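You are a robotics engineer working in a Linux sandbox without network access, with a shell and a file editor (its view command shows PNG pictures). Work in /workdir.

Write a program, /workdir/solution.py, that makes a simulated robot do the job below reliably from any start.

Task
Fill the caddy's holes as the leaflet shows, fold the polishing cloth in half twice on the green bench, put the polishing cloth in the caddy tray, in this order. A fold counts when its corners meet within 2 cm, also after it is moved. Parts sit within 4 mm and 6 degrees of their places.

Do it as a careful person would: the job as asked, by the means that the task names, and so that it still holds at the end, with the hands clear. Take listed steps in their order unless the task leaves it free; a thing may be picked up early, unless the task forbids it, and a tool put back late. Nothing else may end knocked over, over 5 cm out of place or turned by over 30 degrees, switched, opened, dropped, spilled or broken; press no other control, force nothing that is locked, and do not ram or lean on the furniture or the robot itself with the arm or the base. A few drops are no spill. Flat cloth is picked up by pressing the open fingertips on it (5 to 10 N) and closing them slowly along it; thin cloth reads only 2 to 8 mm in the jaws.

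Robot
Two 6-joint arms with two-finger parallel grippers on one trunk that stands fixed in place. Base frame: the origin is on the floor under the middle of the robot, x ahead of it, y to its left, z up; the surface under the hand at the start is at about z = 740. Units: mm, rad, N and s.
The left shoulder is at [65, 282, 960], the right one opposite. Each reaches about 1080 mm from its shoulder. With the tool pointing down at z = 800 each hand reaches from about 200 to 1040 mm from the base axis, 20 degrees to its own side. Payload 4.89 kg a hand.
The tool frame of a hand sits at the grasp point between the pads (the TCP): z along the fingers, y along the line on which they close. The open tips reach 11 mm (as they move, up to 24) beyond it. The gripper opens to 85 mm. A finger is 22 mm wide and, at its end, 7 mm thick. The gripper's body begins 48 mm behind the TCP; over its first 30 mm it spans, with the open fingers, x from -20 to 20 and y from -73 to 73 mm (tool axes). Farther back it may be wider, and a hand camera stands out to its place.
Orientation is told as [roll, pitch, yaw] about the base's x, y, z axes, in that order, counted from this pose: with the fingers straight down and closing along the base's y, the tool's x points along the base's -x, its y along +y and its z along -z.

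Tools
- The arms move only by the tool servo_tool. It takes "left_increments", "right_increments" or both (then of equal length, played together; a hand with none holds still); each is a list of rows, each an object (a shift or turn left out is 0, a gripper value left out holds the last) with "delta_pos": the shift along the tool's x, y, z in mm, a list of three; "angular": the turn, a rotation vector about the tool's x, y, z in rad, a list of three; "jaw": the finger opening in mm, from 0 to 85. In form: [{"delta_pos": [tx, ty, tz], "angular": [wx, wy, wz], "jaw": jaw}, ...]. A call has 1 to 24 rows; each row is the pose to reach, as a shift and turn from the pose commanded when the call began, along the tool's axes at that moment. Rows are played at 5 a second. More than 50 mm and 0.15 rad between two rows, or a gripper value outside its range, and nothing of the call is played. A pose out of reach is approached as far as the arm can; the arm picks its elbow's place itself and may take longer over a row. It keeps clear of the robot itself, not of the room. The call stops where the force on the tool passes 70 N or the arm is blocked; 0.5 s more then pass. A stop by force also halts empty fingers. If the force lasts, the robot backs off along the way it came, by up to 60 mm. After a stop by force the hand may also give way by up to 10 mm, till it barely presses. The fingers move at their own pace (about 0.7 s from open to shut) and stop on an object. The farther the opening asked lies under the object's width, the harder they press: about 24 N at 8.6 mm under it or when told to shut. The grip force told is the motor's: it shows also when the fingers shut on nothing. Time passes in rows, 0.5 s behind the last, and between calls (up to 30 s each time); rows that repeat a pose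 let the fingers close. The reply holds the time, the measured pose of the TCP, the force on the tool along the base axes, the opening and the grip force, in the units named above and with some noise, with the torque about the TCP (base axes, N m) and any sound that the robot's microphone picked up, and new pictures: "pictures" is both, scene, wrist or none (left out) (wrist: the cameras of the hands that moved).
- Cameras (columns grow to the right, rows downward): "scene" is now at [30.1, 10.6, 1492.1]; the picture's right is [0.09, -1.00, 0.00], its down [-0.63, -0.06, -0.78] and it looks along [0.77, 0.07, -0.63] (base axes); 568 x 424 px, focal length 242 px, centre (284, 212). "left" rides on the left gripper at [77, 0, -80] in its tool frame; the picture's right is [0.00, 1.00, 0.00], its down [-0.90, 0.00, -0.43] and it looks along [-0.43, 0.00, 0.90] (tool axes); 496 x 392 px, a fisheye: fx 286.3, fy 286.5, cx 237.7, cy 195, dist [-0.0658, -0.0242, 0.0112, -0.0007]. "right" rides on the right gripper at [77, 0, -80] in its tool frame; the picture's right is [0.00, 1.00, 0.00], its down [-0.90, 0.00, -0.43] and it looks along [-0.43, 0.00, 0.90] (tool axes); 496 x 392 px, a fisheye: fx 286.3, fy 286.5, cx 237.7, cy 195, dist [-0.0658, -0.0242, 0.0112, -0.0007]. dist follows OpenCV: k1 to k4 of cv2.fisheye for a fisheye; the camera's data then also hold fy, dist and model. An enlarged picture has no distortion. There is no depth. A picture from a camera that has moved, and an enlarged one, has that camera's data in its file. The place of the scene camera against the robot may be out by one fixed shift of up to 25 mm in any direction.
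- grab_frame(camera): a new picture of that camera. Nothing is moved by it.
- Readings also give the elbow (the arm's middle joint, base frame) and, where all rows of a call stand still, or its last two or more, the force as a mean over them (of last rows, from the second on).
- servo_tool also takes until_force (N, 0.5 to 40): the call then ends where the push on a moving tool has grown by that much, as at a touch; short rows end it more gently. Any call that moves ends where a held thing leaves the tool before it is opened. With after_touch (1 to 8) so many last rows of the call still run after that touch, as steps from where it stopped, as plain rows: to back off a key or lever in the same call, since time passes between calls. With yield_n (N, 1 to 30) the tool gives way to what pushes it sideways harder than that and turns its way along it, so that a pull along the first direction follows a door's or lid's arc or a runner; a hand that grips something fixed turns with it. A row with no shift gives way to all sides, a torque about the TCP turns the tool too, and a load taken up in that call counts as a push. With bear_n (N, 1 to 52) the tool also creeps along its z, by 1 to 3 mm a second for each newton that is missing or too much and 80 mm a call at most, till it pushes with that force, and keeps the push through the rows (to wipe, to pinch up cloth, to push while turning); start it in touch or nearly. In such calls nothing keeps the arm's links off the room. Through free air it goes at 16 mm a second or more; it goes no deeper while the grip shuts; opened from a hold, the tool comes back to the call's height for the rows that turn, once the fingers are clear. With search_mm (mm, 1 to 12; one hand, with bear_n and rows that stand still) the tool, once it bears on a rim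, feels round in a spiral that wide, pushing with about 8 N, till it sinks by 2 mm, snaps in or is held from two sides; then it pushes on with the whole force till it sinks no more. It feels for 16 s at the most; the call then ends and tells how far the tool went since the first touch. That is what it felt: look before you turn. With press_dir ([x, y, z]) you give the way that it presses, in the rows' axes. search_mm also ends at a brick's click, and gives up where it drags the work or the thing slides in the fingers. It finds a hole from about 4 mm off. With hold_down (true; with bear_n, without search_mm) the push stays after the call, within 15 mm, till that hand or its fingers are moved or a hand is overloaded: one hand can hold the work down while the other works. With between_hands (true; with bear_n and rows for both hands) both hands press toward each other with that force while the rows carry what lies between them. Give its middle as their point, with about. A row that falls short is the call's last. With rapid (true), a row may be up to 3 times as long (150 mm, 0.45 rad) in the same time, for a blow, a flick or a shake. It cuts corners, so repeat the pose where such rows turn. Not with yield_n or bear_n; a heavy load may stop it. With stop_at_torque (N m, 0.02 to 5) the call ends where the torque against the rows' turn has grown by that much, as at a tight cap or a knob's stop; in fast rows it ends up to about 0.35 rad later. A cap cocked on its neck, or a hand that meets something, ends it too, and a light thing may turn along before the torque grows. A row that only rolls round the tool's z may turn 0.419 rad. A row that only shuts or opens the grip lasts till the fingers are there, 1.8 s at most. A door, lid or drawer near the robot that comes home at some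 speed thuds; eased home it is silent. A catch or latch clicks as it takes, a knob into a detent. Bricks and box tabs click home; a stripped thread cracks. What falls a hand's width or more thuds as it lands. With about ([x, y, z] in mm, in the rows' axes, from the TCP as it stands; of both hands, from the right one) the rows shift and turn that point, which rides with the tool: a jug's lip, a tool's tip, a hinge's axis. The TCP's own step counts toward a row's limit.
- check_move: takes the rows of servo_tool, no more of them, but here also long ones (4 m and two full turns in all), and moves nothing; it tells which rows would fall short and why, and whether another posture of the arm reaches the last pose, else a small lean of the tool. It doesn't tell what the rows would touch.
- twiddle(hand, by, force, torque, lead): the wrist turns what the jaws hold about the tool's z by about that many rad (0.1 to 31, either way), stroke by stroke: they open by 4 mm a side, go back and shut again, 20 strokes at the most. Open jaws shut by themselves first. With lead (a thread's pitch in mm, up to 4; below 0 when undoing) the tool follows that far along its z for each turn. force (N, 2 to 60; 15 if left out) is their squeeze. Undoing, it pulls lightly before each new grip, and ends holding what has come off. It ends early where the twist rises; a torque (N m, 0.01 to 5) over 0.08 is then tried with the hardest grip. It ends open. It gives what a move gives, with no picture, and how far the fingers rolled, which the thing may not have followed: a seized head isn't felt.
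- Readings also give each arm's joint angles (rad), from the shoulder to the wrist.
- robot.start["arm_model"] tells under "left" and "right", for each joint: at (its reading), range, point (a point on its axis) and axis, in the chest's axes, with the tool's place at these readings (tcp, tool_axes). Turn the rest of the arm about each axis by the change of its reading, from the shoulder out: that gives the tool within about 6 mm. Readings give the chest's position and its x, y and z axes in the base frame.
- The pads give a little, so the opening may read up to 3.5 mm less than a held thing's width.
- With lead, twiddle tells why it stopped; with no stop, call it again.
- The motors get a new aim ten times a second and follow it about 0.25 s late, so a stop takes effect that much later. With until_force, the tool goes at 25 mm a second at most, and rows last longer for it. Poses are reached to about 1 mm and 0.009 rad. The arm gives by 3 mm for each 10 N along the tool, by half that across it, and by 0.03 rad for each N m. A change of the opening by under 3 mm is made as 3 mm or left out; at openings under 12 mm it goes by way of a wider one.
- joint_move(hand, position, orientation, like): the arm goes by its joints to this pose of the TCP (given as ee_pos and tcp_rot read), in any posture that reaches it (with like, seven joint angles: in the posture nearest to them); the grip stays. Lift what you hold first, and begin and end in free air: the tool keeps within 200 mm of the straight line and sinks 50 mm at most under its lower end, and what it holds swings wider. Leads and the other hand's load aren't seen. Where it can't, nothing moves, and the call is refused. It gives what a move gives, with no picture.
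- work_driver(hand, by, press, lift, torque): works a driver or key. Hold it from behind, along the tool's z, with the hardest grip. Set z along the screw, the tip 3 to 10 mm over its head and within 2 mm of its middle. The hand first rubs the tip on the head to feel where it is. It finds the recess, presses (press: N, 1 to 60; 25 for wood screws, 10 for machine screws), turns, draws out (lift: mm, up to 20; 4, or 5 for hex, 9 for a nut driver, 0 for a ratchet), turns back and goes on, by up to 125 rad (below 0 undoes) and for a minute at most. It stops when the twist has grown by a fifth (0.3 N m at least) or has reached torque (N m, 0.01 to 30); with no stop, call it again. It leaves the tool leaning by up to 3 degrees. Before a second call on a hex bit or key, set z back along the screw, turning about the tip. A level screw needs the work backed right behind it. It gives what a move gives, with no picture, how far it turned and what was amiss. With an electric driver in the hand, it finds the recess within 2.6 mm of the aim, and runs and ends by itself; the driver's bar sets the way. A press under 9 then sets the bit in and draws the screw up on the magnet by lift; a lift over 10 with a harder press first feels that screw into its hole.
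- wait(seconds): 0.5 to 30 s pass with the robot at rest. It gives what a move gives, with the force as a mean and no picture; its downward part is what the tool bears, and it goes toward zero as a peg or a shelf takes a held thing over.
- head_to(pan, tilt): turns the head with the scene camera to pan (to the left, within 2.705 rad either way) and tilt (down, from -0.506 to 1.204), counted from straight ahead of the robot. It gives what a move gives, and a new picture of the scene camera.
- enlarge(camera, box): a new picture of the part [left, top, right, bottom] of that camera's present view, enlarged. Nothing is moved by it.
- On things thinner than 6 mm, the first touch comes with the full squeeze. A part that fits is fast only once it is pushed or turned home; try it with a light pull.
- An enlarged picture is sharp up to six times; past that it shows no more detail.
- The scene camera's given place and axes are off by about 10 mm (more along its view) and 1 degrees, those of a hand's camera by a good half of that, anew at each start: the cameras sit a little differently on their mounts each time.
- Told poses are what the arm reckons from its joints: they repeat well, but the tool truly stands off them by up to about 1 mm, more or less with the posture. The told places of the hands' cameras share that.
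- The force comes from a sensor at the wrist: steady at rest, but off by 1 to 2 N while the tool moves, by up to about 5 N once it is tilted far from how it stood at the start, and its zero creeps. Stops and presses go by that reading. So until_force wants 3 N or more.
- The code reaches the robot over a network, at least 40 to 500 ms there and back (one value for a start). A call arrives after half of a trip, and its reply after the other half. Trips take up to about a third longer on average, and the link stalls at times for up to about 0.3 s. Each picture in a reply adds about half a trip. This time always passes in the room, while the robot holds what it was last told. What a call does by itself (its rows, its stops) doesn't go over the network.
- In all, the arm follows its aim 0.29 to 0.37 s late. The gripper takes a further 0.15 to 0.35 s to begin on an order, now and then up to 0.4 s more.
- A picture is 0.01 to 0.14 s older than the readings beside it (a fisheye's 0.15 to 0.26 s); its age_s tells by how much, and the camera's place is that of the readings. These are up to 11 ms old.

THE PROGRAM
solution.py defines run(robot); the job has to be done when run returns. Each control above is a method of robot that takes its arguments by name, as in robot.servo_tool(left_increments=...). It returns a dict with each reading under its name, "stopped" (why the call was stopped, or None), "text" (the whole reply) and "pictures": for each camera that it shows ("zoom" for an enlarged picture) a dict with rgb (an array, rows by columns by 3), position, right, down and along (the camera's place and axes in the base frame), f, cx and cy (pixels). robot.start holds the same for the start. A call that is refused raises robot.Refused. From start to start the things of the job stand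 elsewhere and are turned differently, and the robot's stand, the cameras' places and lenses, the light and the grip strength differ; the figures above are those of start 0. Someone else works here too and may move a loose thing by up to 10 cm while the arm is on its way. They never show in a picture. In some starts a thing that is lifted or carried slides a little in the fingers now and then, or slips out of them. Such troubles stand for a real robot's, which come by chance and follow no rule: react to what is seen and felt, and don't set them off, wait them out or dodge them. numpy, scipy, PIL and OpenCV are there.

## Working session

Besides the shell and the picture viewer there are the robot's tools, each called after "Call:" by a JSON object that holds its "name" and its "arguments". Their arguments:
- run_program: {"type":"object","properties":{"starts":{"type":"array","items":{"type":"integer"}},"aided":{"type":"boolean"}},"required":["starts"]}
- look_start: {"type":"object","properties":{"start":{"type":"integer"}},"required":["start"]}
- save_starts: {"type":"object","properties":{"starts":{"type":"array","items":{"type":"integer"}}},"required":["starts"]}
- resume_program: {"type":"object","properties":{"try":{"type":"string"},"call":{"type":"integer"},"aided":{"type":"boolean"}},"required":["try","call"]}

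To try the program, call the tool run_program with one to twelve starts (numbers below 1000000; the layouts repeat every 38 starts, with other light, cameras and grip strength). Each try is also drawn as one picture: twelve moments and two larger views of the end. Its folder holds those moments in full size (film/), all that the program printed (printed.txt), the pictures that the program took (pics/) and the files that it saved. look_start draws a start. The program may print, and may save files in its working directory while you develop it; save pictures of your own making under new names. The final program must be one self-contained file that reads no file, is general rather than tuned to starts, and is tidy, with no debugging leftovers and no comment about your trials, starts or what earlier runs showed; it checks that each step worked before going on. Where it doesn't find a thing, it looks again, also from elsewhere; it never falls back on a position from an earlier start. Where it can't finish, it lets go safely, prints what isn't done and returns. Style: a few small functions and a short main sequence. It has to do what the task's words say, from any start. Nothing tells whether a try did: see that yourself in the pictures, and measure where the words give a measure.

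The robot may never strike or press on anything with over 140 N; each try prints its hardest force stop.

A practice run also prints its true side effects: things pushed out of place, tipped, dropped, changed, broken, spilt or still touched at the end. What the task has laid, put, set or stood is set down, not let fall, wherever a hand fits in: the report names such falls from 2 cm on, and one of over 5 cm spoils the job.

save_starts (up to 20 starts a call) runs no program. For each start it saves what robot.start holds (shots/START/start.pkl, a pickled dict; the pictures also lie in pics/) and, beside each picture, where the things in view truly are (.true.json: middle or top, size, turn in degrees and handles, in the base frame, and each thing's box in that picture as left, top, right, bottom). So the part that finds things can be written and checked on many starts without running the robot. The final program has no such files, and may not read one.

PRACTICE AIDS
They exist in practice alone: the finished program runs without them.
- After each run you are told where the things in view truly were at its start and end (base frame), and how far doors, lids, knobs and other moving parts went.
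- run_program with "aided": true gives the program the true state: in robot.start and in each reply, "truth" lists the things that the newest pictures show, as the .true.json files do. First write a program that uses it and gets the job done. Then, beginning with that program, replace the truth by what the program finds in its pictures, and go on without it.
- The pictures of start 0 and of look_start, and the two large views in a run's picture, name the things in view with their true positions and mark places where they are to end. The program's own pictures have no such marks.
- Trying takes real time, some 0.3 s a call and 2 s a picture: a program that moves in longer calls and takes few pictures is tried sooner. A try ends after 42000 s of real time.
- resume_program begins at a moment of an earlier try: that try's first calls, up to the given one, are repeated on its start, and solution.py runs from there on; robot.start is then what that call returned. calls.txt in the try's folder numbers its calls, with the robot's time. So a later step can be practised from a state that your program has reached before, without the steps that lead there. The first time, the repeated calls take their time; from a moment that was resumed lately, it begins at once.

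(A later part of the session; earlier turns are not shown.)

```bash
cd /workdir; cat src/d_calib.py src/f_parts.py; cat src/z_dev.py src/z_light.py src/x_base.py dev/final.py
```

```text
# ---------------------------------------------------------------- the hand cameras' mounts

def landmarks(view):
    """Small marks on and near the bench: their places, lines of sight and descriptors."""
    centre, cells, cell = view.cast(view.eye + 600 * view.axes[2] - 350 * UP, BENCH), 410, 0.8
    clear = np.zeros(view.rgb.shape[:2], np.uint8)  # of the lens's rim and of the fingers
    clear[8:235, 40:-50] = clear[235:360, 175:325] = 1
    gray = cv2.cvtColor(view.plan(centre, cells, cell), cv2.COLOR_RGB2GRAY)
    sift = cv2.SIFT_create(nfeatures=1500, contrastThreshold=0.008, enable_precise_upscale=True)
    found = {k.pt: k.size for k in sift.detect(gray, view.plan(centre, cells, cell, clear))}
    marks, looks = sift.compute(gray, [cv2.KeyPoint(*at, size, 0) for at, size in found.items() if size < 14])
    places = np.array([centre + xyz((np.array(k.pt[::-1]) - cells) * cell) for k in marks])
    return places, unit((places - view.eye) @ view.axes.T), looks


def same_marks(a, b):
    """The lines of sight of those landmarks that two pictures share."""
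    unlike = (a[2] ** 2).sum(1)[:, None] + (b[2] ** 2).sum(1) - 2 * a[2] @ b[2].T
    unlike[norm(a[0][:, None] - b[0], axis=2) > 40] = 1e9
    partner = unlike.argmin(1)
    first, second = np.partition(unlike, 1, axis=1)[:, :2].T
    sure = (first < 0.55 * second) & (first < 250 ** 2)
    sure &= unlike.argmin(0)[partner] == np.arange(len(partner))
    return zip(a[1][sure], b[1][partner[sure]])


def fit_mounts(shots):
    """The mounts that make the shots (hand, picture) agree, and how many marks then do."""
    marks = [landmarks(View(picture)) for _, picture in shots]
    pairs = [(i, j, *rays) for i, j in itertools.combinations(range(len(shots)), 2)
             for rays in same_marks(marks[i], marks[j])]
    i, j, rays_i, rays_j = map(np.array, zip(*pairs))

    def gaps(mounts):
        """How far the two sights of each mark pass each other, and their parallax at the bench."""
        views = [View(picture, mounts.reshape(2, 6)[HANDS.index(hand)]) for hand, picture in shots]
        eyes, axes = np.array([v.eye for v in views]), np.array([v.axes for v in views])
        a, b = np.einsum("ni,nij->nj", rays_i, axes[i]), np.einsum("ni,nij->nj", rays_j, axes[j])
        gap = (eyes[i] + a * (BENCH - eyes[i, 2:]) / a[:, 2:]
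               - eyes[j] - b * (BENCH - eyes[j, 2:]) / b[:, 2:])
        across = unit(np.cross(a, eyes[j] - eyes[i]) * (1, 1, 0))
        return (gap * across).sum(1), np.cross(gap, across)[:, 2]

    usual, mounts = np.tile([5, 5, 5, 0.01, 0.01, 0.01], 2), np.zeros(12)
    for scale, flat in ((4, 0), (1.5, 0), (0.6, 1)):
        def misfit(m):
            return np.r_[(np.array(gaps(m)).T * (1, flat)).ravel(), 0.3 * m / usual]
        mounts = least_squares(misfit, mounts, loss="cauchy", f_scale=scale, x_scale=usual).x
    return dict(zip(HANDS, mounts.reshape(2, 6))), int((np.abs(gaps(mounts)[0]) < 1).sum())


def calibrate(rig):
    """Finds how the hand cameras really sit, from views of the bench out of several poses."""
    for aside in (0, 50):
        shots = []
        for x, y, z, yaw, pitch in ((720, 230, 1130, 0, 0), (740, 260, 960, 1.4, 0), (780, 230, 940, 0, 0.35),
                                    (740, 200, 960, -1.4, 0), (640, 230, 930, 0, -0.35)):
            rig.move({hand: [tool((x - aside, side * (y + aside), z), side * yaw, pitch)]
                      for hand, side in SIDE.items()}, jaw=85)
            shots += [(hand, view.picture) for hand, view in zip(HANDS, rig.views(HANDS))]
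        rig.mounts, agreeing = fit_mounts(shots)
        if agreeing > 300:
            return
    raise Trouble("the hand cameras' pictures do not agree")


# ---------------------------------------------------------------- surveying the bench

MAP, MAP_CELLS, MAP_CELL = np.array([800.0, 0.0, BENCH]), 140, 5.0
MAP_POINTS = MAP + np.dstack([*np.mgrid[-MAP_CELLS:MAP_CELLS + 1, -MAP_CELLS:MAP_CELLS + 1],
                              np.zeros((2 * MAP_CELLS + 1,) * 2)]) * MAP_CELL
LOOKOUTS = ((720, 220, 1200), (800, 150, 1060), (760, 430, 1100), (600, 160, 1080))
FOUND = 0.62  # the least fit of a thing that is really there

Scene = namedtuple("Scene", "places bare cloth")


def colours(plan, least=0.32):
    """Masks of the bare bench and of yellow. The bench's own colour is the reference for both."""
    red, green, blue = np.moveaxis(np.log(cv2.GaussianBlur(plan, None, 0.7) + np.float32(8)), 2, 0)
    lit = plan.max(2) > 45
    greenness, yellowness = green - red, green - blue
    bench = lit & (greenness > np.percentile(greenness[lit], 92) - 0.12)
    greenness, yellowness = (c - np.median(c[bench]) for c in (greenness, yellowness))
    return lit & (greenness > -0.17) & (np.abs(yellowness) < 0.2), lit & (yellowness > least) & (greenness < -0.2)


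def tidy(mask, size):
    """The mask without gaps and specks under this size."""
    kernel = np.ones((size, size), np.uint8)
    closed = cv2.morphologyEx(mask.astype(np.uint8), cv2.MORPH_CLOSE, kernel)
    return cv2.morphologyEx(closed, cv2.MORPH_OPEN, kernel)


def hole(part, caddy):
    return Pose(caddy.at((part.hole, RACK, FLOOR)), caddy.R)


def fallen_stances(part, tilts=(90,), floor=0.0):
    """The ways in which a part may lie with these tilts in degrees, with its middle over the origin."""
    middle = max(points[:, 2].max() for points, _ in part.shape) / 2 * UP
    axes = [(0, 1, 0), (1, 0, 0)] if part.period else [(0, 1, 0)]
    turns = [turn(np.radians(tilt), axis) for tilt in tilts for axis in axes]
    return [Pose(xyz(-R @ middle, floor - foot(part.shape, Pose(BENCH * UP, R))), R) for R in turns]


def find(views, thing, last):
    """A thing's pose on the bench, or None. It is first sought where it was last seen."""
    def attempts():
        if last is not None and foot(thing.shape, last) < 2:
            yield best_fit(refine(view, thing, last, (3, 1.5)) for view in views)
        yield best_fit(search(view, thing, view.eye + (150, 0, 0), 260) for view in views)
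        if thing is not CADDY:
            yield best_fit(search(view, thing, view.eye + (150, 0, 0), 260, fallen_stances(thing))
                           for view in views)

    fit, pose = next((attempt for attempt in attempts() if attempt[0] > FOUND), (0, None))
    if pose and fit < 0.92 and thing.period == np.pi:  # a block looks much alike on each of its faces
        middle = pose.at(thing.shape[0][0].mean(0))
        pose = best_fit(search(view, thing, middle, 0, [STANDING, *fallen_stances(thing)]) for view in views)[1]
    return pose


def locate(views, part, caddy, last):
    """A part's pose in its hole or on the bench, or None. If it was felt to go in, a poorer sight will do."""
    place = hole(part, caddy)
    showing = [(np.maximum(points, (-np.inf, -np.inf, RIM - FLOOR)), colour) for points, colour in part.shape]
    fit, pose = best_fit(match(view, showing, place, 12, 1.5, ground) for view in views for ground in (WOOD, GREEN))
    fit *= norm(pose.p - place.p) < 7
    if fit > 0.45 and last is not None and norm(last.p - place.p) < 15:
        return place
    pose = find(views, part, last)
    return place if fit > 0.58 and (pose is None or norm(pose.p - place.p) < 15) else pose


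def find_on_caddy(views, part, caddy):
    """The pose of a part that has fallen onto the caddy, or None."""
    stances = fallen_stances(part, (0, 20, 40, 65, 90, 120, 150, 180)[:5 if part.period else 8], FLOOR)
    nearest = sorted(views, key=lambda view: norm((view.eye - caddy.p)[:2]))[:3]
    fit, pose = best_fit(search(view, part, caddy.p, 130, stances) for view in nearest)
    return pose if fit > 0.55 else None


def survey(rig, known, wanted):
    """Looks over the bench, from further places if need be, till the caddy and the wanted parts are found."""
    places, seen = {}, []
    for x, y, z in LOOKOUTS:
        rig.move({hand: [tool((x, side * y, z))] for hand, side in SIDE.items()}, jaw=85)
        seen += (views := rig.views(HANDS))
        if not (caddy := places.get(CADDY.name) or find(views, CADDY, known.get(CADDY.name))):
            continue
        places[CADDY.name] = caddy
        for part in PARTS:
            if pose := (places.get(part.name) or locate(views, part, caddy, known.get(part.name))
                        or (x, y, z) == LOOKOUTS[-1] and find_on_caddy(seen, part, caddy)):
                places[part.name] = pose
        if all(part.name in places for part in wanted):
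            known.update(places)
            bare, yellow = np.any([colours(view.plan(MAP, MAP_CELLS, MAP_CELL)) for view in seen], 0)
            return Scene(places, tidy(bare, 3), tidy(yellow & ~bare, 3))
    raise Trouble("not found: " + ", ".join(t.name for t in (CADDY, *wanted) if t.name not in places))


def is_seated(scene, part):
    return norm(scene.places[part.name].p - hole(part, scene.places[CADDY.name]).p) < 1


# ---------------------------------------------------------------- planning a part's move

Grasp = namedtuple("Grasp", "pose width cost")  # the pose is the hand's, in the part's frame
Plan = namedtuple("Plan", "cost hand grasp source target")


def skin(thing):
    """Points all over a thing."""
    if thing is CADDY:
        return np.array([(x, y, RIM) for x in range(-110, 111, 10) for y in range(-150, 151, 10)
                         if abs(x) > 100 or not -145 < y < 65])
    rims = [np.split(points, 2) if np.ptp(points[:, 2]) else (points, np.roll(points, 1, 0))
            for points, _ in thing.shape]
    return np.vstack([np.linspace(a, b, 4)[:, ::len(a) // 12 or 1].reshape(-1, 3) for a, b in rims])


def obstacles(scene, but=None):
    """Points on the cloth, the caddy and the parts."""
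    heap = MAP_POINTS[::3, ::3][scene.cloth[::3, ::3] > 0] + 30 * UP
    if but is not None:
        heap = heap[norm(heap - scene.places[but.name].p, axis=1) > 60]
    return np.vstack([heap] + [scene.places[thing.name].at(skin(thing)) for thing in (CADDY, *PARTS)
                               if thing is not but and thing.name in scene.places])


def grasps(part, pose):
    """Ways to hold a part: leaning helps the reach, and lets a fallen part be stood up."""
    sides = [(0, part.width)] + ([(np.pi / 2, 36)] if part.period else [])
    leans = (0, 4, 10, 20, 30, 40) if upright(pose) else (20, 35, 45, 60, 75, 90, 120, 140)
    for (yaw, width), lean in itertools.product(sides, np.union1d(leans, np.negative(leans))):
        for back in (0,) if upright(pose) else (0, 8, 17):
            hand = tool((0, 0, part.grip * (1 if upright(pose) else 0.75)), yaw, np.radians(lean))
            yield Grasp(Pose(hand.at((0, 0, -back)), hand.R), width, abs(lean) / 4 + back / 2)


def best_stance(hand, part, pose, grasp, jaw, points):
    """Of a part's like-looking poses, the one at which this grasp suits the arm best: (cost, pose)."""
    options, floor = [(np.inf, pose)], BENCH + foot(part.shape, pose)
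    for angle in np.arange(0, 2 * np.pi, part.period or (np.pi / 12 if upright(pose) else np.pi)):
        stance = Pose(pose.p, pose.R @ turn(angle))
        held = joined(stance, grasp.pose)
        if held.R[2, 2] < -0.45 and abs(held.R[2, 1]) < 0.1 and reaches(hand, held.shifted(70 * UP)):
            centres, radii = body(hand, held, jaw)
            gap = min(clearance(hand, held, jaw, points), 4 * ((centres[:, 2] - radii).min() - floor))
            options.append((2 * twist(hand, held) ** 2 + max(14 - gap, 0) + 20 * max(1 - gap, 0), stance))
    return min(options, key=lambda option: option[0])


def relay_spot(scene, part):
    """A bare place that both hands reach, where a part can be stood and taken up afresh."""
    own = norm(MAP_POINTS - scene.places[part.name].p, axis=2) < 45
    room = cv2.distanceTransform(scene.bare | own, cv2.DIST_L2, 5) * MAP_CELL
    far = np.hypot(MAP_POINTS[..., 0] - 60, np.abs(MAP_POINTS[..., 1]) + 420)
    merit = np.minimum(room, 85) - 0.5 * np.maximum(far - 870, 0) - 0.02 * np.abs(far - 800)
    return MAP_POINTS[np.unravel_index(merit.argmax(), merit.shape)]


def plan_move(scene, part, target, into_hole):
    """The cheapest way for either hand to take the part to the target."""
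    points, source, plans = obstacles(scene, part), scene.places[part.name], []
    for hand, grasp in itertools.product(HANDS, grasps(part, source)):
        if into_hole and (grasp.width != part.width or grasp.cost > 5):
            continue
        take, start = best_stance(hand, part, source, grasp, min(grasp.width + 24, 85), points)
        put, end = best_stance(hand, part, target, grasp, grasp.width + 10, points) if take < np.inf else (0, None)
        plans.append(Plan(take + put + grasp.cost, hand, grasp, start, end))
    return min(plans, key=lambda plan: plan.cost, default=Plan(np.inf, *[None] * 4))


def plan_relay(scene, part):
    """The best way to stand the part on a bare place or, if it has fallen awkwardly, to lay it there."""
    stances = [STANDING] + ([] if upright(scene.places[part.name]) else fallen_stances(part))
    plans = [plan_move(scene, part, target, False) for target in placings(part, relay_spot(scene, part), stances, 45)]
    plan = min(plans, key=lambda plan: plan.cost + (0 if plan.target and upright(plan.target) else 60))
    if plan.cost == np.inf:
        raise Trouble(f"the {part.name} is out of reach")
    return plan


# ---------------------------------------------------------------- moving a part

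def highest(hand, pose, z):
    """The pose raised towards z, as far as the arm reaches."""
    while pose.p[2] < z and reaches(hand, pose.shifted(5 * UP)):
        pose = pose.shifted(5 * UP)
    return pose


def sight(rig, hand, part, pose):
    """The part's pose from close by."""
    fit, pose = refine(rig.view(hand), part, pose, (3, 1))
    if fit < 0.45:
        raise Trouble(f"the {part.name} is not where it was")
    return pose


def pick(rig, part, plan):
    """Closes the hand on the part and gives the part's pose in the hand's frame."""
    hand, grasp = plan.hand, plan.grasp
    approach(rig, {hand: highest(hand, joined(plan.source, grasp.pose), BENCH + 155)})
    pose = sight(rig, hand, part, plan.source)
    rig.move({hand: [joined(pose, grasp.pose).shifted(65 * UP)]}, jaw=min(grasp.width + 24, 85))
    pose = sight(rig, hand, part, pose)
    held = joined(pose, grasp.pose)
    if rig.move({hand: [held.shifted(60 * UP), held]}, 10, until_force=6):
        raise Trouble(f"the hand met something on its way down to the {part.name}")
    view = rig.view(hand)
    if view.eye[2] > pose.at(skin(part))[:, 2].max() + 25:
        fit, closer = refine(view, part, pose, (1.5, 0.6))
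        LOG('closer',fit,closer.p-pose.p)
        pose = closer if fit > 0.45 else pose
        rig.move({hand: [joined(pose, grasp.pose)]})
    rig.jaws([hand], [grasp.width + 8, grasp.width + 3, grasp.width - 2, grasp.width - 12])
    if abs(rig.width(hand) + 1 - grasp.width) > 4:
        raise Trouble(f"the {part.name} is not in the jaws")
    inside = relative(rig.pose(hand), pose)
    squared = turn(-heading((inside.R @ grasp.pose.R)[:, 0])) if part.period else np.eye(3)
    return Pose(inside.p * (1, 0, 1), squared @ inside.R)  # the jaws centre it and square it up


def holding(target, inside):
    """The hand's pose that puts a held part at the target."""
    R = target.R @ inside.R.T
    return Pose(target.p - R @ inside.p, R)


def carry(rig, scene, part, plan, inside, goal):
    """Takes the held part over to the goal, no higher than what is in the way requires."""
    hand, points = plan.hand, obstacles(scene, part)
    start, end = rig.pose(hand), holding(goal, inside)
    way = np.linspace(start.p, end.p, 30)
    near = norm(points[:, None, :2] - way[:, :2], axis=2).min(1)
    top = max(points[near < 60, 2].max(initial=BENCH), points[near < 115, 2].max(initial=BENCH) - 60)
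    z = max(top + part.grip + 16, end.p[2])
    over = [highest(hand, pose, z) for pose in (start, end)]
    rig.move({hand: [over[0]]}, 20)
    rig.move({hand: [over[1], end]}, 35)
    if abs(rig.width(hand) + 1 - plan.grasp.width) > 4:
        raise Trouble(f"the {part.name} has slipped from the jaws")


def let_go(rig, hand, width):
    rig.jaws([hand], [width + 3, min(width + 12, 85)])
    rig.move({hand: [highest(hand, rig.pose(hand), BENCH + 165)]}, 25)


def lower(rig, hand, part, seat):
    """Lowers the held part gently towards its seat. If it then rests on the rim, gives the side on which it does.
    Only the block is rubbed about to find its hole: a round part would tip in the jaws."""
    rig.move({hand: [seat.shifted(z * UP) for z in (31, 30)]}, 10)
    rig.move({hand: [seat.shifted(29 * UP)] * 6})
    free = rig.wrench(hand)
    rig.move({hand: [seat.shifted(-4 * UP)]}, 2, until_force=4)
    LOG('depth',rig.pose(hand).p-seat.p)
    rubbing = {"search_mm": 4} if part.period and rig.pose(hand).p[2] > seat.p[2] + 19 else {}
    rig.rows({hand: [{}] * 14}, bear_n=6, press_dir=(-UP @ seat.R).tolist(), **rubbing)
    LOG('searched',rig.pose(hand).p-seat.p)
    if rig.pose(hand).p[2] < seat.p[2] + 12:  # it may have slid in the jaws
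        return None
    force, moment = rig.wrench(hand) - free
    return unit(xyz(np.cross(UP, moment) + (BENCH + RIM - rig.pose(hand).p[2]) * force))


def insert(rig, scene, part, plan, inside):
    """Lines the held part up with its hole and feels it in. Tells whether it stands on the hole's floor."""
    hand, caddy = plan.hand, scene.places[CADDY.name]
    fit, closer = refine(rig.view(hand), CADDY, caddy, (1.2, 0.7))
    LOG('caddy fit',fit,closer.p,np.degrees(heading(closer.R[:,0])))
    if fit < 0.2:
        return False
    seat = holding(joined(closer if fit > 0.45 else caddy, relative(caddy, plan.target)), inside)
    for _ in range(3 if part.period else 8):
        if (side := lower(rig, hand, part, seat)) is None:
            return True
        seat = seat.shifted(-1.5 * side)
        rig.rise([hand], seat.p[2] + 36 - rig.pose(hand).p[2], 10)
    return False


def move_part(rig, scene, part):
    """Puts the part in its hole. If no hand can do that in one go, or the part is askew, it is stood on the
    bench in between. Gives its new pose."""
    plan = plan_move(scene, part, hole(part, scene.places[CADDY.name]), True)
    direct = plan.cost < 60 and upright(plan.source) and foot(part.shape, plan.source) < 2
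    plan = plan if direct else plan_relay(scene, part)
    LOG('plan',part.name,direct,plan.cost,plan.hand,plan.grasp.cost,plan.source.p,plan.target.p)
    inside, hand, target = pick(rig, part, plan), plan.hand, plan.target
    carry(rig, scene, part, plan, inside, target.shifted((36 if direct else 14) * UP))
    if direct and not insert(rig, scene, part, plan, inside):
        direct, target = False, plan.source
        carry(rig, scene, part, plan, inside, target.shifted(14 * UP))
    if not direct:
        rig.move({hand: [holding(target.shifted(-10 * UP), inside)]}, 2, until_force=4)
    let_go(rig, hand, plan.grasp.width)
    return target


def withdraw(rig):
    """Sets down whatever the hands hold and lifts them clear."""
    for hand in HANDS:
        if rig.holds(hand):
            here = rig.pose(hand)
            rig.move({hand: [Pose(xyz(here.p, BENCH + 20), here.R)]}, 4, until_force=4)
        let_go(rig, hand, min(rig.width(hand) + 3, 82))


def fill_caddy(rig, known):
    for _ in range(6 * len(PARTS)):
        scene = survey(rig, known, PARTS)
        left = [part for part in PARTS if not is_seated(scene, part)]
        if not left:
            return scene
        try:
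            known[left[0].name] = move_part(rig, scene, left[0])
        except Trouble as trouble:
            print(f"Trying again: {trouble}")
            withdraw(rig)
    raise Trouble(f"the {left[0].name} is not in its hole")


import time as _time, pickle as _pickle, builtins as _b, traceback as _tb
np.set_printoptions(precision=1,suppress=True,linewidth=200)
_log=open('log.txt','w')
def LOG(*a):
    _b.print(*[round(float(x),2) if isinstance(x,(float,np.floating)) else x for x in a],file=_log,flush=True)
def print(*a):
    LOG('PRINT',*a)
TRUTH={}
class _Spy:
    def __init__(s,robot):
        s._r=robot;s.start=robot.start;s.Refused=robot.Refused;s.n=0;s.t0=_time.time();s.last={}
        s.see(robot.start)
    def see(s,r):
        for t in r.get('truth') or []:
            TRUTH[t['name']]=t
            if 'centre' not in t: continue
            if 'own_corners' in t:
                d=(np.array(t['own_corners']).astype(int).tolist(),t['lies_open'],t['top_z'])
            else: d=(t['centre'],t.get('yaw'),t.get('tilt'))
            if s.last.get(t['name'])!=d: LOG('      TRUE',t['name'],*d)
            s.last[t['name']]=d
    def __getattr__(s,name):
        def f(**k):
            try: r=getattr(s._r,name)(**k)
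            except s.Refused as e:
                LOG('REFUSED',name,e);raise
            s.n+=1
            hs=[h for h in HANDS if h+'_increments' in k and name!='check_move']
            o={a:b for a,b in k.items() if 'increments' not in a and a!='press_dir'}
            extra=[l for l in r['text'].split('\n') if not l.startswith(('left_','right_','chest','head','time_s','left joints','right joints','truth')) and 'has an f' not in l]
            LOG(f"  #{s.n} {name[:5]} t={r.get('time_s')}/{_time.time()-s.t0:.0f}",*[f"{h[0].upper()}{len(k[h+'_increments'])} {r[h+'_ee_pos']} {np.degrees(r[h+'_tcp_rot']).round().astype(int)} F{r[h+'_wrist_force']} w{r[h+'_grip_width']} g{r[h+'_gripper_force']:.0f}".replace(', ',' ') for h in hs],o or '',*[e.replace('the force on the tool changed by as much as was asked','touch').replace("; the commanded pose now lies on the row's line, as far along as the tool got",'')[:230] for e in extra])
            s.see(r)
            return r
        return f
_run=run
def run(robot):
    spy=_SC['spy']=_Spy(robot)
    try: _run(spy)
    except Exception: LOG('CRASH',_tb.format_exc());_b.print('CRASH',_tb.format_exc()[-70:])
    _b.print('real',round(_time.time()-spy.t0))
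_fit_mounts=fit_mounts
def fit_mounts(shots):
    r=_fit_mounts(shots);LOG('mounts',r);_pickle.dump(r[0],open('mounts.pkl','wb'));return r
_SC={}
def ZOOM(rig,P,half=250):
    if 'c' not in _SC: _SC['c']=View(rig.call('grab_frame',camera='scene')['pictures']['scene'])
    c=_SC['c'];P=np.array(P,float);u,v=c.pixels(P);r=half*c.picture['f']/((P-c.eye)@c.axes[2])
    im=rig.call('enlarge',camera='scene',box=[int(max(0,u-r*1.33)),int(max(0,v-r)),int(min(568,u+r*1.33)),int(min(424,v+r))])['pictures']['zoom']['rgb']
    cv2.imwrite(f'my_{rig.robot.n:04d}z.jpg',im[...,::-1])
_sheet_in=sheet_in
def sheet_in(view,centre,*a):
    _SC['v']=view,centre;return _sheet_in(view,centre,*a)
def _mark(view,c,N,cell,corners):
    im=view.plan(c,N,cell)[::-1,::-1,::-1].copy()
    px=lambda p:(int(N-(p[1]-c[1])/cell),int(N-(p[0]-c[0])/cell))
    for k in corners:
        cv2.line(im,px(k.p),px(k.p-20*cell*k.inward),(255,255,255),2);cv2.putText(im,f'{k.doubt:.0f}',px(k.p+cell*(-24*k.inward+(-6,10,0))),0,0.7,(255,255,255),2)
    t=TRUTH.get('polishing cloth')
    if t:
        for i,p in enumerate(t['own_corners']): cv2.circle(im,px(p),3,(0,0,255),-1);cv2.putText(im,str(i),px(np.array(p)+0.15*(c-p)),0,0.7,(0,0,200),2)
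    return im
def SHEET(rig,sheet):
    view,centre=_SC['v'];c=xyz((sheet.outline.min(0)+sheet.outline.max(0))/2,centre[2]);N=260
    im=_mark(view,c,N,1.0,[k for k in sheet.corners if k.doubt<95])
    cv2.putText(im,f'{sheet.cover:.2f}',(5,N*2-72),0,0.8,(255,255,255),2)
    cv2.imwrite(f'my_{rig.robot.n:04d}s.jpg',im[65:-65])
    LOG('SHEET',sheet.cover,*[f'({k.p[0]:.0f},{k.p[1]:.0f}) d{k.doubt:.0f}' for k in sheet.corners if k.doubt<95])
def CLOSE(point,near):
    view=_SC['v'][0]
    _SC['k']=_SC.get('k',0)+1
    cv2.imwrite(f'my_{_SC["spy"].n:04d}_{_SC["k"]:02d}c.jpg',_mark(view,xyz(point,742),160,0.4,near)[40:-40])
    t=TRUTH.get('polishing cloth')
    LOG('CLOSE',point[:2],*[f'({k.p[0]:.0f},{k.p[1]:.0f}) d{k.doubt:.0f} off{np.sort(norm((np.array(t["own_corners"])-k.p)[:,:2],axis=1))[:2].round() if t else 0}' for k in near])
def TIPS(rig,h):
    im=rig.call('enlarge',camera=h,box=[128,150,348,315])['pictures']['zoom']['rgb']
    cv2.imwrite(f'my_{rig.robot.n:04d}t.jpg',im[...,::-1])
def PEER(rig,site,frame,length):
    sheet,frame=see_folded(rig,site,'left',frame,length)
    cs={'left':frame} if length<1 else {'right':frame,'left':Pose(frame.at((0,frame.local(sheet.outline)[:,1].max(),0)),frame.R@turn(-np.pi/2))}
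    hover(rig,{h:[leaned(h,behind(corner_of(c),-55,z)) for z in (120,35)] for h,c in cs.items()},jaw=85)
    for (h,c),v in zip(cs.items(),rig.views(list(cs))):
        u,w=v.pixels(c.at((20,20,0)))
        pic=rig.call('enlarge',camera=h,box=[int(max(0,u-100)),int(max(0,w-75)),int(min(496,u+100)),int(min(392,w+75))])['pictures']['zoom']
        cv2.imwrite(f'my_{rig.robot.n:04d}p.jpg',pic['rgb'][...,::-1])
        _pickle.dump((pic,v.picture,rig.mounts[h],tuple(c),length,h,TRUTH.get('polishing cloth')),open(f'peer_{rig.robot.n:04d}.pkl','wb'))
def _traced(name):
    f=globals()[name]
    def g(*a,**k):
        LOG('ENTER',name,*[getattr(x,'__name__',x) for x in a if isinstance(x,str) or callable(x)])
        r=f(*a,**k);LOG('EXIT',name);return r
    globals()[name]=g
for _n in 'pinch_up lay_by_two lay_by_one fold stow slide_out clamp smooth slide_edge_out swivel'.split(): _traced(_n)

_fold=fold
def fold(rig,site,frame,width,*a):
    fr=_fold(rig,site,frame,width,*a);t=TRUTH.get('polishing cloth')
    if t: LOG('FOLDED',width,fr.local(np.array(t['own_corners'],float)).round().astype(int).tolist())
    return fr
_tray_route=tray_route
def tray_route(site,caddy,grip):
    r=_tray_route(site,caddy,grip);LOG('TRAY',0,round(float(np.degrees(heading((r[1].p-r[2].p)@caddy.R)))),0);return r
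def ZOOM(*a): pass
def TIPS(*a): pass
def own():
    return np.array(TRUTH['polishing cloth']['own_corners'],float)
def inward(C,k):
    return unit((unit(C[(k+1)%4]-C[k])+unit(C[k-1]-C[k]))*(1,1,0))
def hz(rig,h,P,half):
    c=rig.view(h);P=np.array(P,float);u,v=c.pixels(P);r=half*c.picture['f']/norm(P-c.eye)
    im=rig.call('enlarge',camera=h,box=[int(max(0,u-r*1.33)),int(max(0,v-r)),int(min(496,u+r*1.33)),int(min(392,v+r))])['pictures']['zoom']['rgb']
    cv2.imwrite(f'my_{rig.robot.n:04d}h.jpg',im[...,::-1])
def hv(rig,hs=HANDS):
    for h,v in zip(hs,rig.views(hs)): cv2.imwrite(f'my_{rig.robot.n:04d}{h[0]}.jpg',v.rgb[110:380,60:420,::-1])
def tr(f,*a,**k):
    try: return f(*a,**k)
    except Trouble as t: LOG('TROUBLE',t)
def mounts(rig,run):
    rig.mounts=_pickle.load(open(f'/workdir/runs/{run}/mounts.pkl','rb'))
def resumed(robot,run):
    rig=Rig(robot);rig.call('wait',seconds=0.5);mounts(rig,run)
    a,b=_pickle.load(open(f'/workdir/runs/{run}/site.pkl','rb'))
    return rig,Site(a[0]-9*(run<"039"),*a[1:]),Pose(*b)
def knowing(caddy):
    return {CADDY.name:caddy,**{p.name:hole(p,caddy) for p in PARTS}}
def tipzoom(rig,h):
    im=rig.call('enlarge',camera=h,box=[158,150,318,270])['pictures']['zoom']['rgb']
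    cv2.imwrite(f'my_{rig.robot.n:04d}h.jpg',im[...,::-1])
def scrape(rig,hand,point,inward,depth=22,opening=40,tilt=0.0,bear=7,pics=False):
    s=min((1,-1),key=lambda s:twist(hand,tool(point,heading(inward)-s*np.pi/2)))
    pose=tool(xyz(point+(depth-opening/2)*inward,BENCH+6+tips(opening)),heading(inward)-s*np.pi/2)
    pose=spun(pose,tilt,np.cross(inward,UP),(0,0,tips(opening)))
    rig.move({hand:[pose.shifted(30*UP)]},20,jaw=opening)
    rig.move({hand:[pose]},5,until_force=6)
    rig.rows({hand:[{}]*5},bear_n=bear)
    for ws in ([np.arange(opening-4,11,-4.),[8,4,0,0,0,0]] if pics else [list(np.arange(opening-4,3,-4.))+[0]*4]):
        w0=rig.width(hand)
        rig.rows({hand:[{'jaw':float(w),'delta_pos':((w0-w)/2*inward@pose.R).tolist()} for w in ws]},bear_n=bear)
        if pics: tipzoom(rig,hand)
# final.py [out]: the program without the development hooks
import re,sys,py_compile
s=''.join(open(f'/workdir/src/{n}.py').read() for n in 'a_head b_models c_view e_rig d_calib f_parts g_cloth y_main'.split())
s=re.sub(r'^ *\[?(LOG|SHEET|CLOSE|ZOOM|TIPS|PEER)\(.*\n','',s,flags=re.M)
assert not re.search(r'\b(LOG|SHEET|CLOSE|ZOOM|TIPS|PEER|_pickle)\b',s)
out=sys.argv[1] if len(sys.argv)>1 else '/workdir/solution.py'
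open(out,'w').write(s);py_compile.compile(out,doraise=True);print(len(s.splitlines()),'lines; longest',max(map(len,s.splitlines())))
```

```bash
cd /workdir; cp src/g_cloth.py old/g_cloth_v14.py; cp src/f_parts.py old/f_parts_v4.py; python3 dev/final.py; cat dev/bias.py; python3 dev/bias.py 105 2>&1 | tail -50; cat dev/stubs.py; cat lg.sh
```

```text
1500 lines; longest 118
import numpy as np
from scipy.optimize import minimize
B=np.load('/workdir/view/ends.npy');B=np.concatenate([B,0*B[:,:1]],1)
def gaps(q):
    C=B.copy();C[:,:3,:2]+=q.reshape(3,2);return np.linalg.norm(C[:,:,None]-C[:,None],axis=3).max((1,2))
print(np.sort(gaps(np.zeros(6))).round())
for name,f in (('all',lambda p:p),('fold2',lambda p:np.r_[p[:2],p[:2],0,0])):
    r=minimize(lambda p:(gaps(f(p))**4).mean()**.25,np.zeros(6),method='Powell');print(name,f(r.x).round(1),np.sort(gaps(f(r.x))).round())
B=B[(np.abs(B[:,:,0]).min(1)<99)&(B[:,2,0]>-12)&(B[:,0,2]<15)]
for q in ((0,0,0),(-3.5,-3.5,0),(-5.5,-2.4,0),(-3.2,0,3.2),(-5,0,0),(-7,-2,0),(-7,0,0)):
    g=gaps(np.c_[q,(0,0,0)].ravel());print(q,round((g**4).mean()**.25,1),np.sort(g)[-10:].round(1))
[ 8.  8.  9.  9.  9.  9. 10. 10. 10. 11. 12. 13. 13. 13. 13. 14. 14. 14.
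 15. 15. 16. 16. 17. 17. 18. 20. 21. 22. 23. 23.]
all [-4.9 -0.7  1.9  1.   1.6  2.3] [ 7.  8.  8.  8.  8.  9.  9.  9. 10. 11. 12. 12. 12. 13. 13. 13. 13. 14.
 14. 15. 15. 15. 15. 16. 16. 16. 19. 20. 21. 23.]
fold2 [-3.4 -0.7 -3.4 -0.7  0.   0. ] [ 7.  7.  8.  9.  9.  9. 10. 10. 11. 11. 11. 12. 13. 13. 13. 14. 14. 14.
 14. 15. 15. 16. 16. 16. 17. 18. 20. 21. 23. 23.]
(0, 0, 0) 14.6 [14.4 15.2 15.3 15.8 16.4 16.7 17.5 18.  19.5 21.8]
(-3.5, -3.5, 0) 13.9 [14.3 14.6 14.6 15.4 15.4 16.1 16.4 17.  18.2 19.3]
(-5.5, -2.4, 0) 13.4 [14.  14.4 14.8 14.8 14.9 15.7 16.1 16.1 17.3 18.1]
(-3.2, 0, 3.2) 13.9 [14.4 14.5 14.9 15.3 15.5 15.6 16.3 17.2 17.9 19.5]
(-5, 0, 0) 13.2 [14.5 14.6 14.6 14.7 14.8 15.3 15.6 15.8 16.  18.4]
(-7, -2, 0) 13.4 [13.8 14.1 14.9 15.2 15.4 15.6 15.9 16.9 17.  17.3]
(-7, 0, 0) 13.3 [14.1 14.5 14.9 15.2 15.3 15.4 15.6 15.9 17.  17.3]
import sys,glob,re,ast,numpy as np
for run in sys.argv[1:]:
  for f in sorted(glob.glob(f'/workdir/runs/{run}_start*/log.txt'),key=lambda f:int(f.split('start')[1].split('/')[0])):
    cl=[];T=None;out=[]
    for l in open(f):
        if m:=re.match(r'      TRUE polishing cloth (\[\[.*\]\])',l): T=np.array(ast.literal_eval(m[1]),float)
        if l.startswith('CLOSE'): cl.append(l)
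        if l.startswith('JUT'):
            fr=list(map(float,l.split()[2:]));s=[]
            for c,F in zip(cl[-2:],fr):
                e=np.array(re.search(r'\[([^\]]*)\]',c)[1].split(),float)-(6,0)
                ks=[(float(d)+np.hypot(float(x)-e[0]-6,float(y)-e[1]),float(x),float(y),int(d)) for x,y,d in re.findall(r'\((-?\d+),(-?\d+)\) d(\d+)',c)]
                _,x,y,d=min(ks);t=T[np.linalg.norm(T[:,:2]-e,axis=1).argmin()];tt=t[:2]-e
                s.append('jut%3.0f dx%3.0f dy%3.0f d%-2d'%(F-x,x-e[0],y-e[1],d)+(' true%3.0f%4.0f z%2.0f'%(*tt,t[2]-740) if np.linalg.norm(tt)<40 else ' '*15))
            out.append(' | '.join(s))
    for i,o in enumerate(out): print(f.split('/')[3].replace('_start',':').ljust(8),o)
#!/bin/bash
# lg.sh run_start from to : compact log
awk -v a=$2 -v b=$3 '/^  #/{n=substr($1,2)+0} n>=a&&n<=b' /workdir/runs/$1/log.txt | grep -v -e 'TRUE [^p]' -e 'TRUE polishing caddy' -e enlar -e grab_ -e "'pictures'" -e ENTER -e EXIT | sed -E 's/      TRUE polishing cloth/   T/; s/servo t=[0-9.]+\/[0-9]+ //; s/([0-9]{2,})\.[0-9]+/\1/g; s/, /,/g; s/np.float64//g; /until|bear/!s/ F\[[^]]*\]//g; s/\[ *-?[01] +-?[01] +(-?[0-9]+)\]/a\1/g; s/ g[0-9]+//g; s/\]\] .*/]]/; s/\],\[/ | /g; s/\[\[|\]\]//g' | cut -c1-170 | uniq
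```

```bash
cd /workdir; cat dev/story.py; python3 dev/story.py 105 2>&1 | cut -c1-260 | head -150
```

```text
# story.py RUN [starts]: the cloth's story in few words
import sys,glob,re,ast,numpy as np
def pairs(C):
    C=np.array(C,float);d=lambda i,j:np.linalg.norm(C[i]-C[j]);p=lambda i,j:np.linalg.norm((C[i]-C[j])[:2])
    m=max(d(i,j) for i in range(4) for j in range(i))
    if m<70: return f'<{m:.0f}>'
    a=min([((0,1),(2,3)),((1,2),(0,3))],key=lambda q:d(*q[0])+d(*q[1]))
    a=sorted(a,key=lambda q:-C[q[0]][1])
    return '<'+' '.join(f'{d(i,j):.0f}' for i,j in a)+'>'
for f in sorted(glob.glob(f'/workdir/runs/{sys.argv[1]}_start*/log.txt'),key=lambda f:int(f.split('start')[1].split('/')[0])):
    st=f.split('start')[1].split('/')[0]
    if sys.argv[2:] and st not in sys.argv[2:]: continue
    style="t";out=[];C=None;n=0;free=0;wait=0
    for l in open(f):
        if m:=re.match(r'  #(\d+) ',l): n=int(m[1])
        if 'TRUE polishing cloth' in l: C=ast.literal_eval(l[l.index('[['):l.index(']]')+2])
        if l.startswith('SITE'): out.append(f'\n   SITE#{n}({l.split()[1][:3]},{float(l.split()[2]):.0f})')
        if l.startswith('SHEET'): out.append('s'+l.split()[1].lstrip('0'))
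        w=l.split()
        if l.startswith('ENTER pinch_up'): style=w[3][0]
        if "'bear_n': 7" in l:
            h=re.search(r' ([LR])\d+ \[([^\]]*)\]',l);P=np.array(h[2].split(),float);wd=float(re.search(r' w([\d.]+)',l)[1])
            d=np.linalg.norm(np.array(C)[:,:2]-P[:2],axis=1) if C else np.array([99])
            out.append((h[1] if style=='h' else h[1].lower())+(str(d.argmin()) if d.min()<(60 if style=='h' else 24) else '?')+('x' if wd<0.25 else f'w{wd:.0f}' if wd>2.4 else ''))
        if l.startswith('NEAT'): out.append('n({:.0f},{:.0f},{:.0f})'.format(*map(float,w[1:])))
        if l.startswith('CURL'):
            P=np.array(C,float) if C else None;near=sorted(np.argsort(P[:,0])[:2],key=lambda i:-P[i,1]) if C else 0
            out.append('c'+w[1][0]+w[2]+(f'/{P[near[w[1]=="right"],2]-740:.0f}' if C else ''))
        if l.startswith('SPAN'): out.append('sp'+w[1][:3])
        if l.startswith('ENTER lay_by_one'): out.append('one')
        if l.startswith('ENTER swivel'): out.append('SWIVEL')
        if l.startswith('ENTER fold'): out.append(f'F#{n}')
        if l.startswith('EXIT') and w[1] in('fold','stow','slide_out'): out.append({'fo':'fold','se':'fold2','st':'stow','sl':'slide'}[w[1][:2]]+(pairs(C) if C else ''))
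        if l.startswith('OBLONG'): ob='ob('+','.join(x[1:] if x[0]=='0' else x for x in (w[1],w[2],w[4]))+')'
        if 'neatly folded' in l: out.append(ob)

        if l.startswith('STOWED'): out.append(f'STOWED#{n}:'+l.split()[1][:3])
        if l.startswith(('PRINT','CRASH','REFUSED')): out.append(f'[#{n} '+l.strip().replace('PRINT ','').replace('Trying again: ','')[:42]+']')
        if 'out of reach,' in l: out.append(f'(reach#{n})')
        if 'thud' in l: out.append(f'(thud#{n})')
    print(st+':',*out)
137: [#59 stopped in row 16 (left hand): the held th] 
   SITE#121(528,-90) s.19 l2 one s.37 r0 s.36 r0 s.31 l2w3 s.36 r0 s.33 l2 s.36 r0 s.33 l2 s.36 r0 s.33 l2 s.35 r0 s.32 l2w3 s.35 r0w17 r0 s.35 l2w3 s.35 r0w28 r0 s.29 l2 s.36 r0 s.32 l2w4 [#355 the cloth does not come to lie flat] 
   SITE#361(528,-90) s.35 l0 one s.34 r?w4 s.5 r3x r3 sp255 s.69 SWIVEL s.74 L2 R3w8 [#433 stopped in row 4 (right hand): the held th] one 
   SITE#445(528,-90) s.32 l0w33 l0w30 l0 one s.45 r1 s.84 n(291,7,0) cl1/1 cr6/5 F#483 n(291,0,0) n(287,2,1) n(285,0,0) fold<4 9> s.5 s.5 slide<5 7> F#522 n(146,0,3) n(138,1,1) n(136,2,5) fold<15> s.26 s.25 slide<16> stow<16> s.24 STOWED#578:85.
138: 
   SITE#300(526,-87) s.2 l2 one s.42 r? s.41 r3 sp255 s.74 L1w4 R0 s.83 n(295,0,12) cl8/7 L2 R3 s.97 n(290,22,38) cl2/1 cr2/1 F#398 n(290,13,24) n(289,24,6) n(290,0,1) fold<4 10> s.51 s.51 slide<3 9> F#438 n(147,1,0) n(141,35,15) n(145,27,5) fold<12> s.26 s.26
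139: 
   SITE#135(578,-26) s.19 l0w32 l0 one s.38 r2 s.4 l1 s.9 n(293,0,28) cl1/1 cr1/1 F#189 n(289,19,18) n(288,0,0) n(286,0,0) fold<10 6> s.5 s.5 slide<11 6> F#228 n(142,4,5) n(141,33,20) n(142,15,0) fold<10> s.26 s.26 slide<10> stow<15> s.24 ob(.51,.51,.91) [#284
   SITE#290(578,-26) r? one 
   SITE#309(577,-26) s.35 l? one s.43 r0 sp254 s.82 n(291,6,33) cl1/1 cr4/4 F#346 n(291,0,18) n(283,39,1) n(281,13,0) fold<8 9> s.5 s.5 slide<7 9> F#385 n(144,0,2) n(146,7,10) n(146,1,1) fold<14> s.26 s.26 slide<15> stow<17> s.23 STOWED#441:85.
140: 
   SITE#91(529,-90) s.19 l0 one s.44 r? s.53 r1 sp253 s.58 l? s.53 r0 s.37 l1 sp254 s.64 SWIVEL s.63 L2x L2w2 R3 s.7 SWIVEL s.69 L0 R3 s.7 SWIVEL s.73 L2 R3 s.37 l0 one s.39 r? s.36 r1 sp254 s.58 l0 sp254 s.67 SWIVEL s.66 L2 R1w4 s.73 SWIVEL s.73 L3 R0w2 s.83 
141: [#73 the cork block is not where it was] 
   SITE#116(528,-90) s.17 l0 one s.59 SWIVEL s.56 r? one s.36 l0 s.48 l1 sp255 s.68 r3 s.4 l0 sp254 s.82 n(290,16,18) cl1/1 cr0/1 F#219 n(289,1,2) n(280,0,2) n(281,0,5) fold<19 19> s.5 s.5 slide<19 15> F#258 n(138,16,4) n(136,39,18) n(137,0,1) fold<27> s.26 s.
142: 
   SITE#105(526,-21) s.21 l0 one s.37 r2 s.42 l1w40 l1 l1 s.68 SWIVEL s.69 L0 R3w8 s.88 n(292,6,7) cl1/1 cr4/5 F#189 n(292,0,0) n(289,5,0) n(290,0,0) fold<4 4> s.5 s.5 slide<5 4> F#230 n(144,0,0) n(137,10,12) n(140,6,14) fold<6> s.26 s.26 slide<8> stow<13> s.2
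143: 
   SITE#106(526,-90) s.27 l? one s.32 r2w37 r2 s.4 r1 sp254 s.59 l2 s.92 n(292,28,18) cl2/1 cr10/10 L3 R0 s.83 n(294,0,14) cl2/1 cr1/1 F#198 n(296,0,0) n(287,4,0) n(286,2,0) fold<8 2> s.5 s.5 slide<9 1> F#238 n(140,0,0) n(144,4,20) n(143,5,1) fold<8> s.25 s.25
144: [#54 the beeswax jar is not where it was] 
   SITE#131(578,-46) s.2 l0 one s.53 r? s.78 n(294,34,7) cl0/1 cr1/1 F#167 n(291,19,0) n(280,31,32) n(285,9,0) fold<6 5> s.5 s.5 slide<6 6> F#207 n(145,0,9) n(131,35,12) [#230 a corner of the cloth is not where it shou] 
   SITE#239(578,-46) s.51 l? one s.39 r2 s.35 l?w3 sp180 s.47 l1 s.86 n(292,38,28) cl2/1 cr1/1 F#307 n(292,18,14) n(284,4,0) n(286,0,2) fold<7 6> s.5 s.5 slide<6 6> F#346 n(143,0,3) n(143,19,9) n(143,16,4) fold<10> s.26 s.26 slide<13> stow<14> s.24 STOWED#402:
145: 
   SITE#121(627,-65) s.2 l0 one s.33 r2w19 r2 s.32 l1 s.93 n(294,15,30) cl2/1 cr1/1 F#171 n(294,0,20) n(284,3,0) n(287,2,0) fold<13 11> s.5 s.5 slide<11 10> F#208 n(142,0,0) n(144,14,17) n(144,0,5) fold<13> s.26 s.25 slide<13> stow<18> s.24 STOWED#262:90.
146: [#41 stopped in row 11 (left hand): the held th] 
   SITE#123(528,-90) s.18 l0 one s.32 r2 s.41 l1 s.91 n(294,1,25) cl1/1 cr1/1 F#172 n(293,0,13) n(288,8,0) n(289,0,1) fold<16 3> s.5 s.5 slide<16 5> F#211 n(141,0,0) n(145,2,22) n(147,0,1) fold<8> s.25 s.27 ob(.59,.55,.82) [#249 the cloth does not lie neatly f
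   SITE#255(527,-90) s.27 l? one s.4 r0 s.74 L2 R1 s.86 n(294,23,12) cl2/1 cr1/1 F#311 n(294,8,0) n(283,12,5) n(282,1,16) fold<11 4> s.5 s.5 slide<11 4> F#351 n(146,0,2) n(136,25,8) n(141,0,0) fold<19> s.26 s.25 slide<21> stow<13> s.24 STOWED#407:85.
147: 
   SITE#104(577,-44) s.21 l0 one s.48 r3 sp255 s.81 n(294,37,8) cl5/4 cr1/1 F#145 n(291,26,0) n(285,30,1) n(287,17,0) fold<8 7> s.5 s.5 slide<8 7> F#184 n(146,0,14) n(135,32,12) n(136,0,1) fold<9> s.26 s.26 slide<11> stow<8> s.24 STOWED#240:81.
148: (thud#59) [#61 the beeswax jar has slipped from the jaws] [#76 stopped in row 8 (right hand): the held th] 
   SITE#153(527,-90) s.18 l2 one s.39 r?x r?w8 s.43 r3 s.9 n(289,26,35) cl4/3 cr0/1 F#209 n(288,11,15) n(287,1,0) n(285,0,0) fold<5 3> s.51 s.5 slide<6 3> F#248 n(145,14,0) n(141,0,0) n(141,0,18) fold<12> s.26 s.26 slide<12> stow<9> s.24 STOWED#304:83.
```

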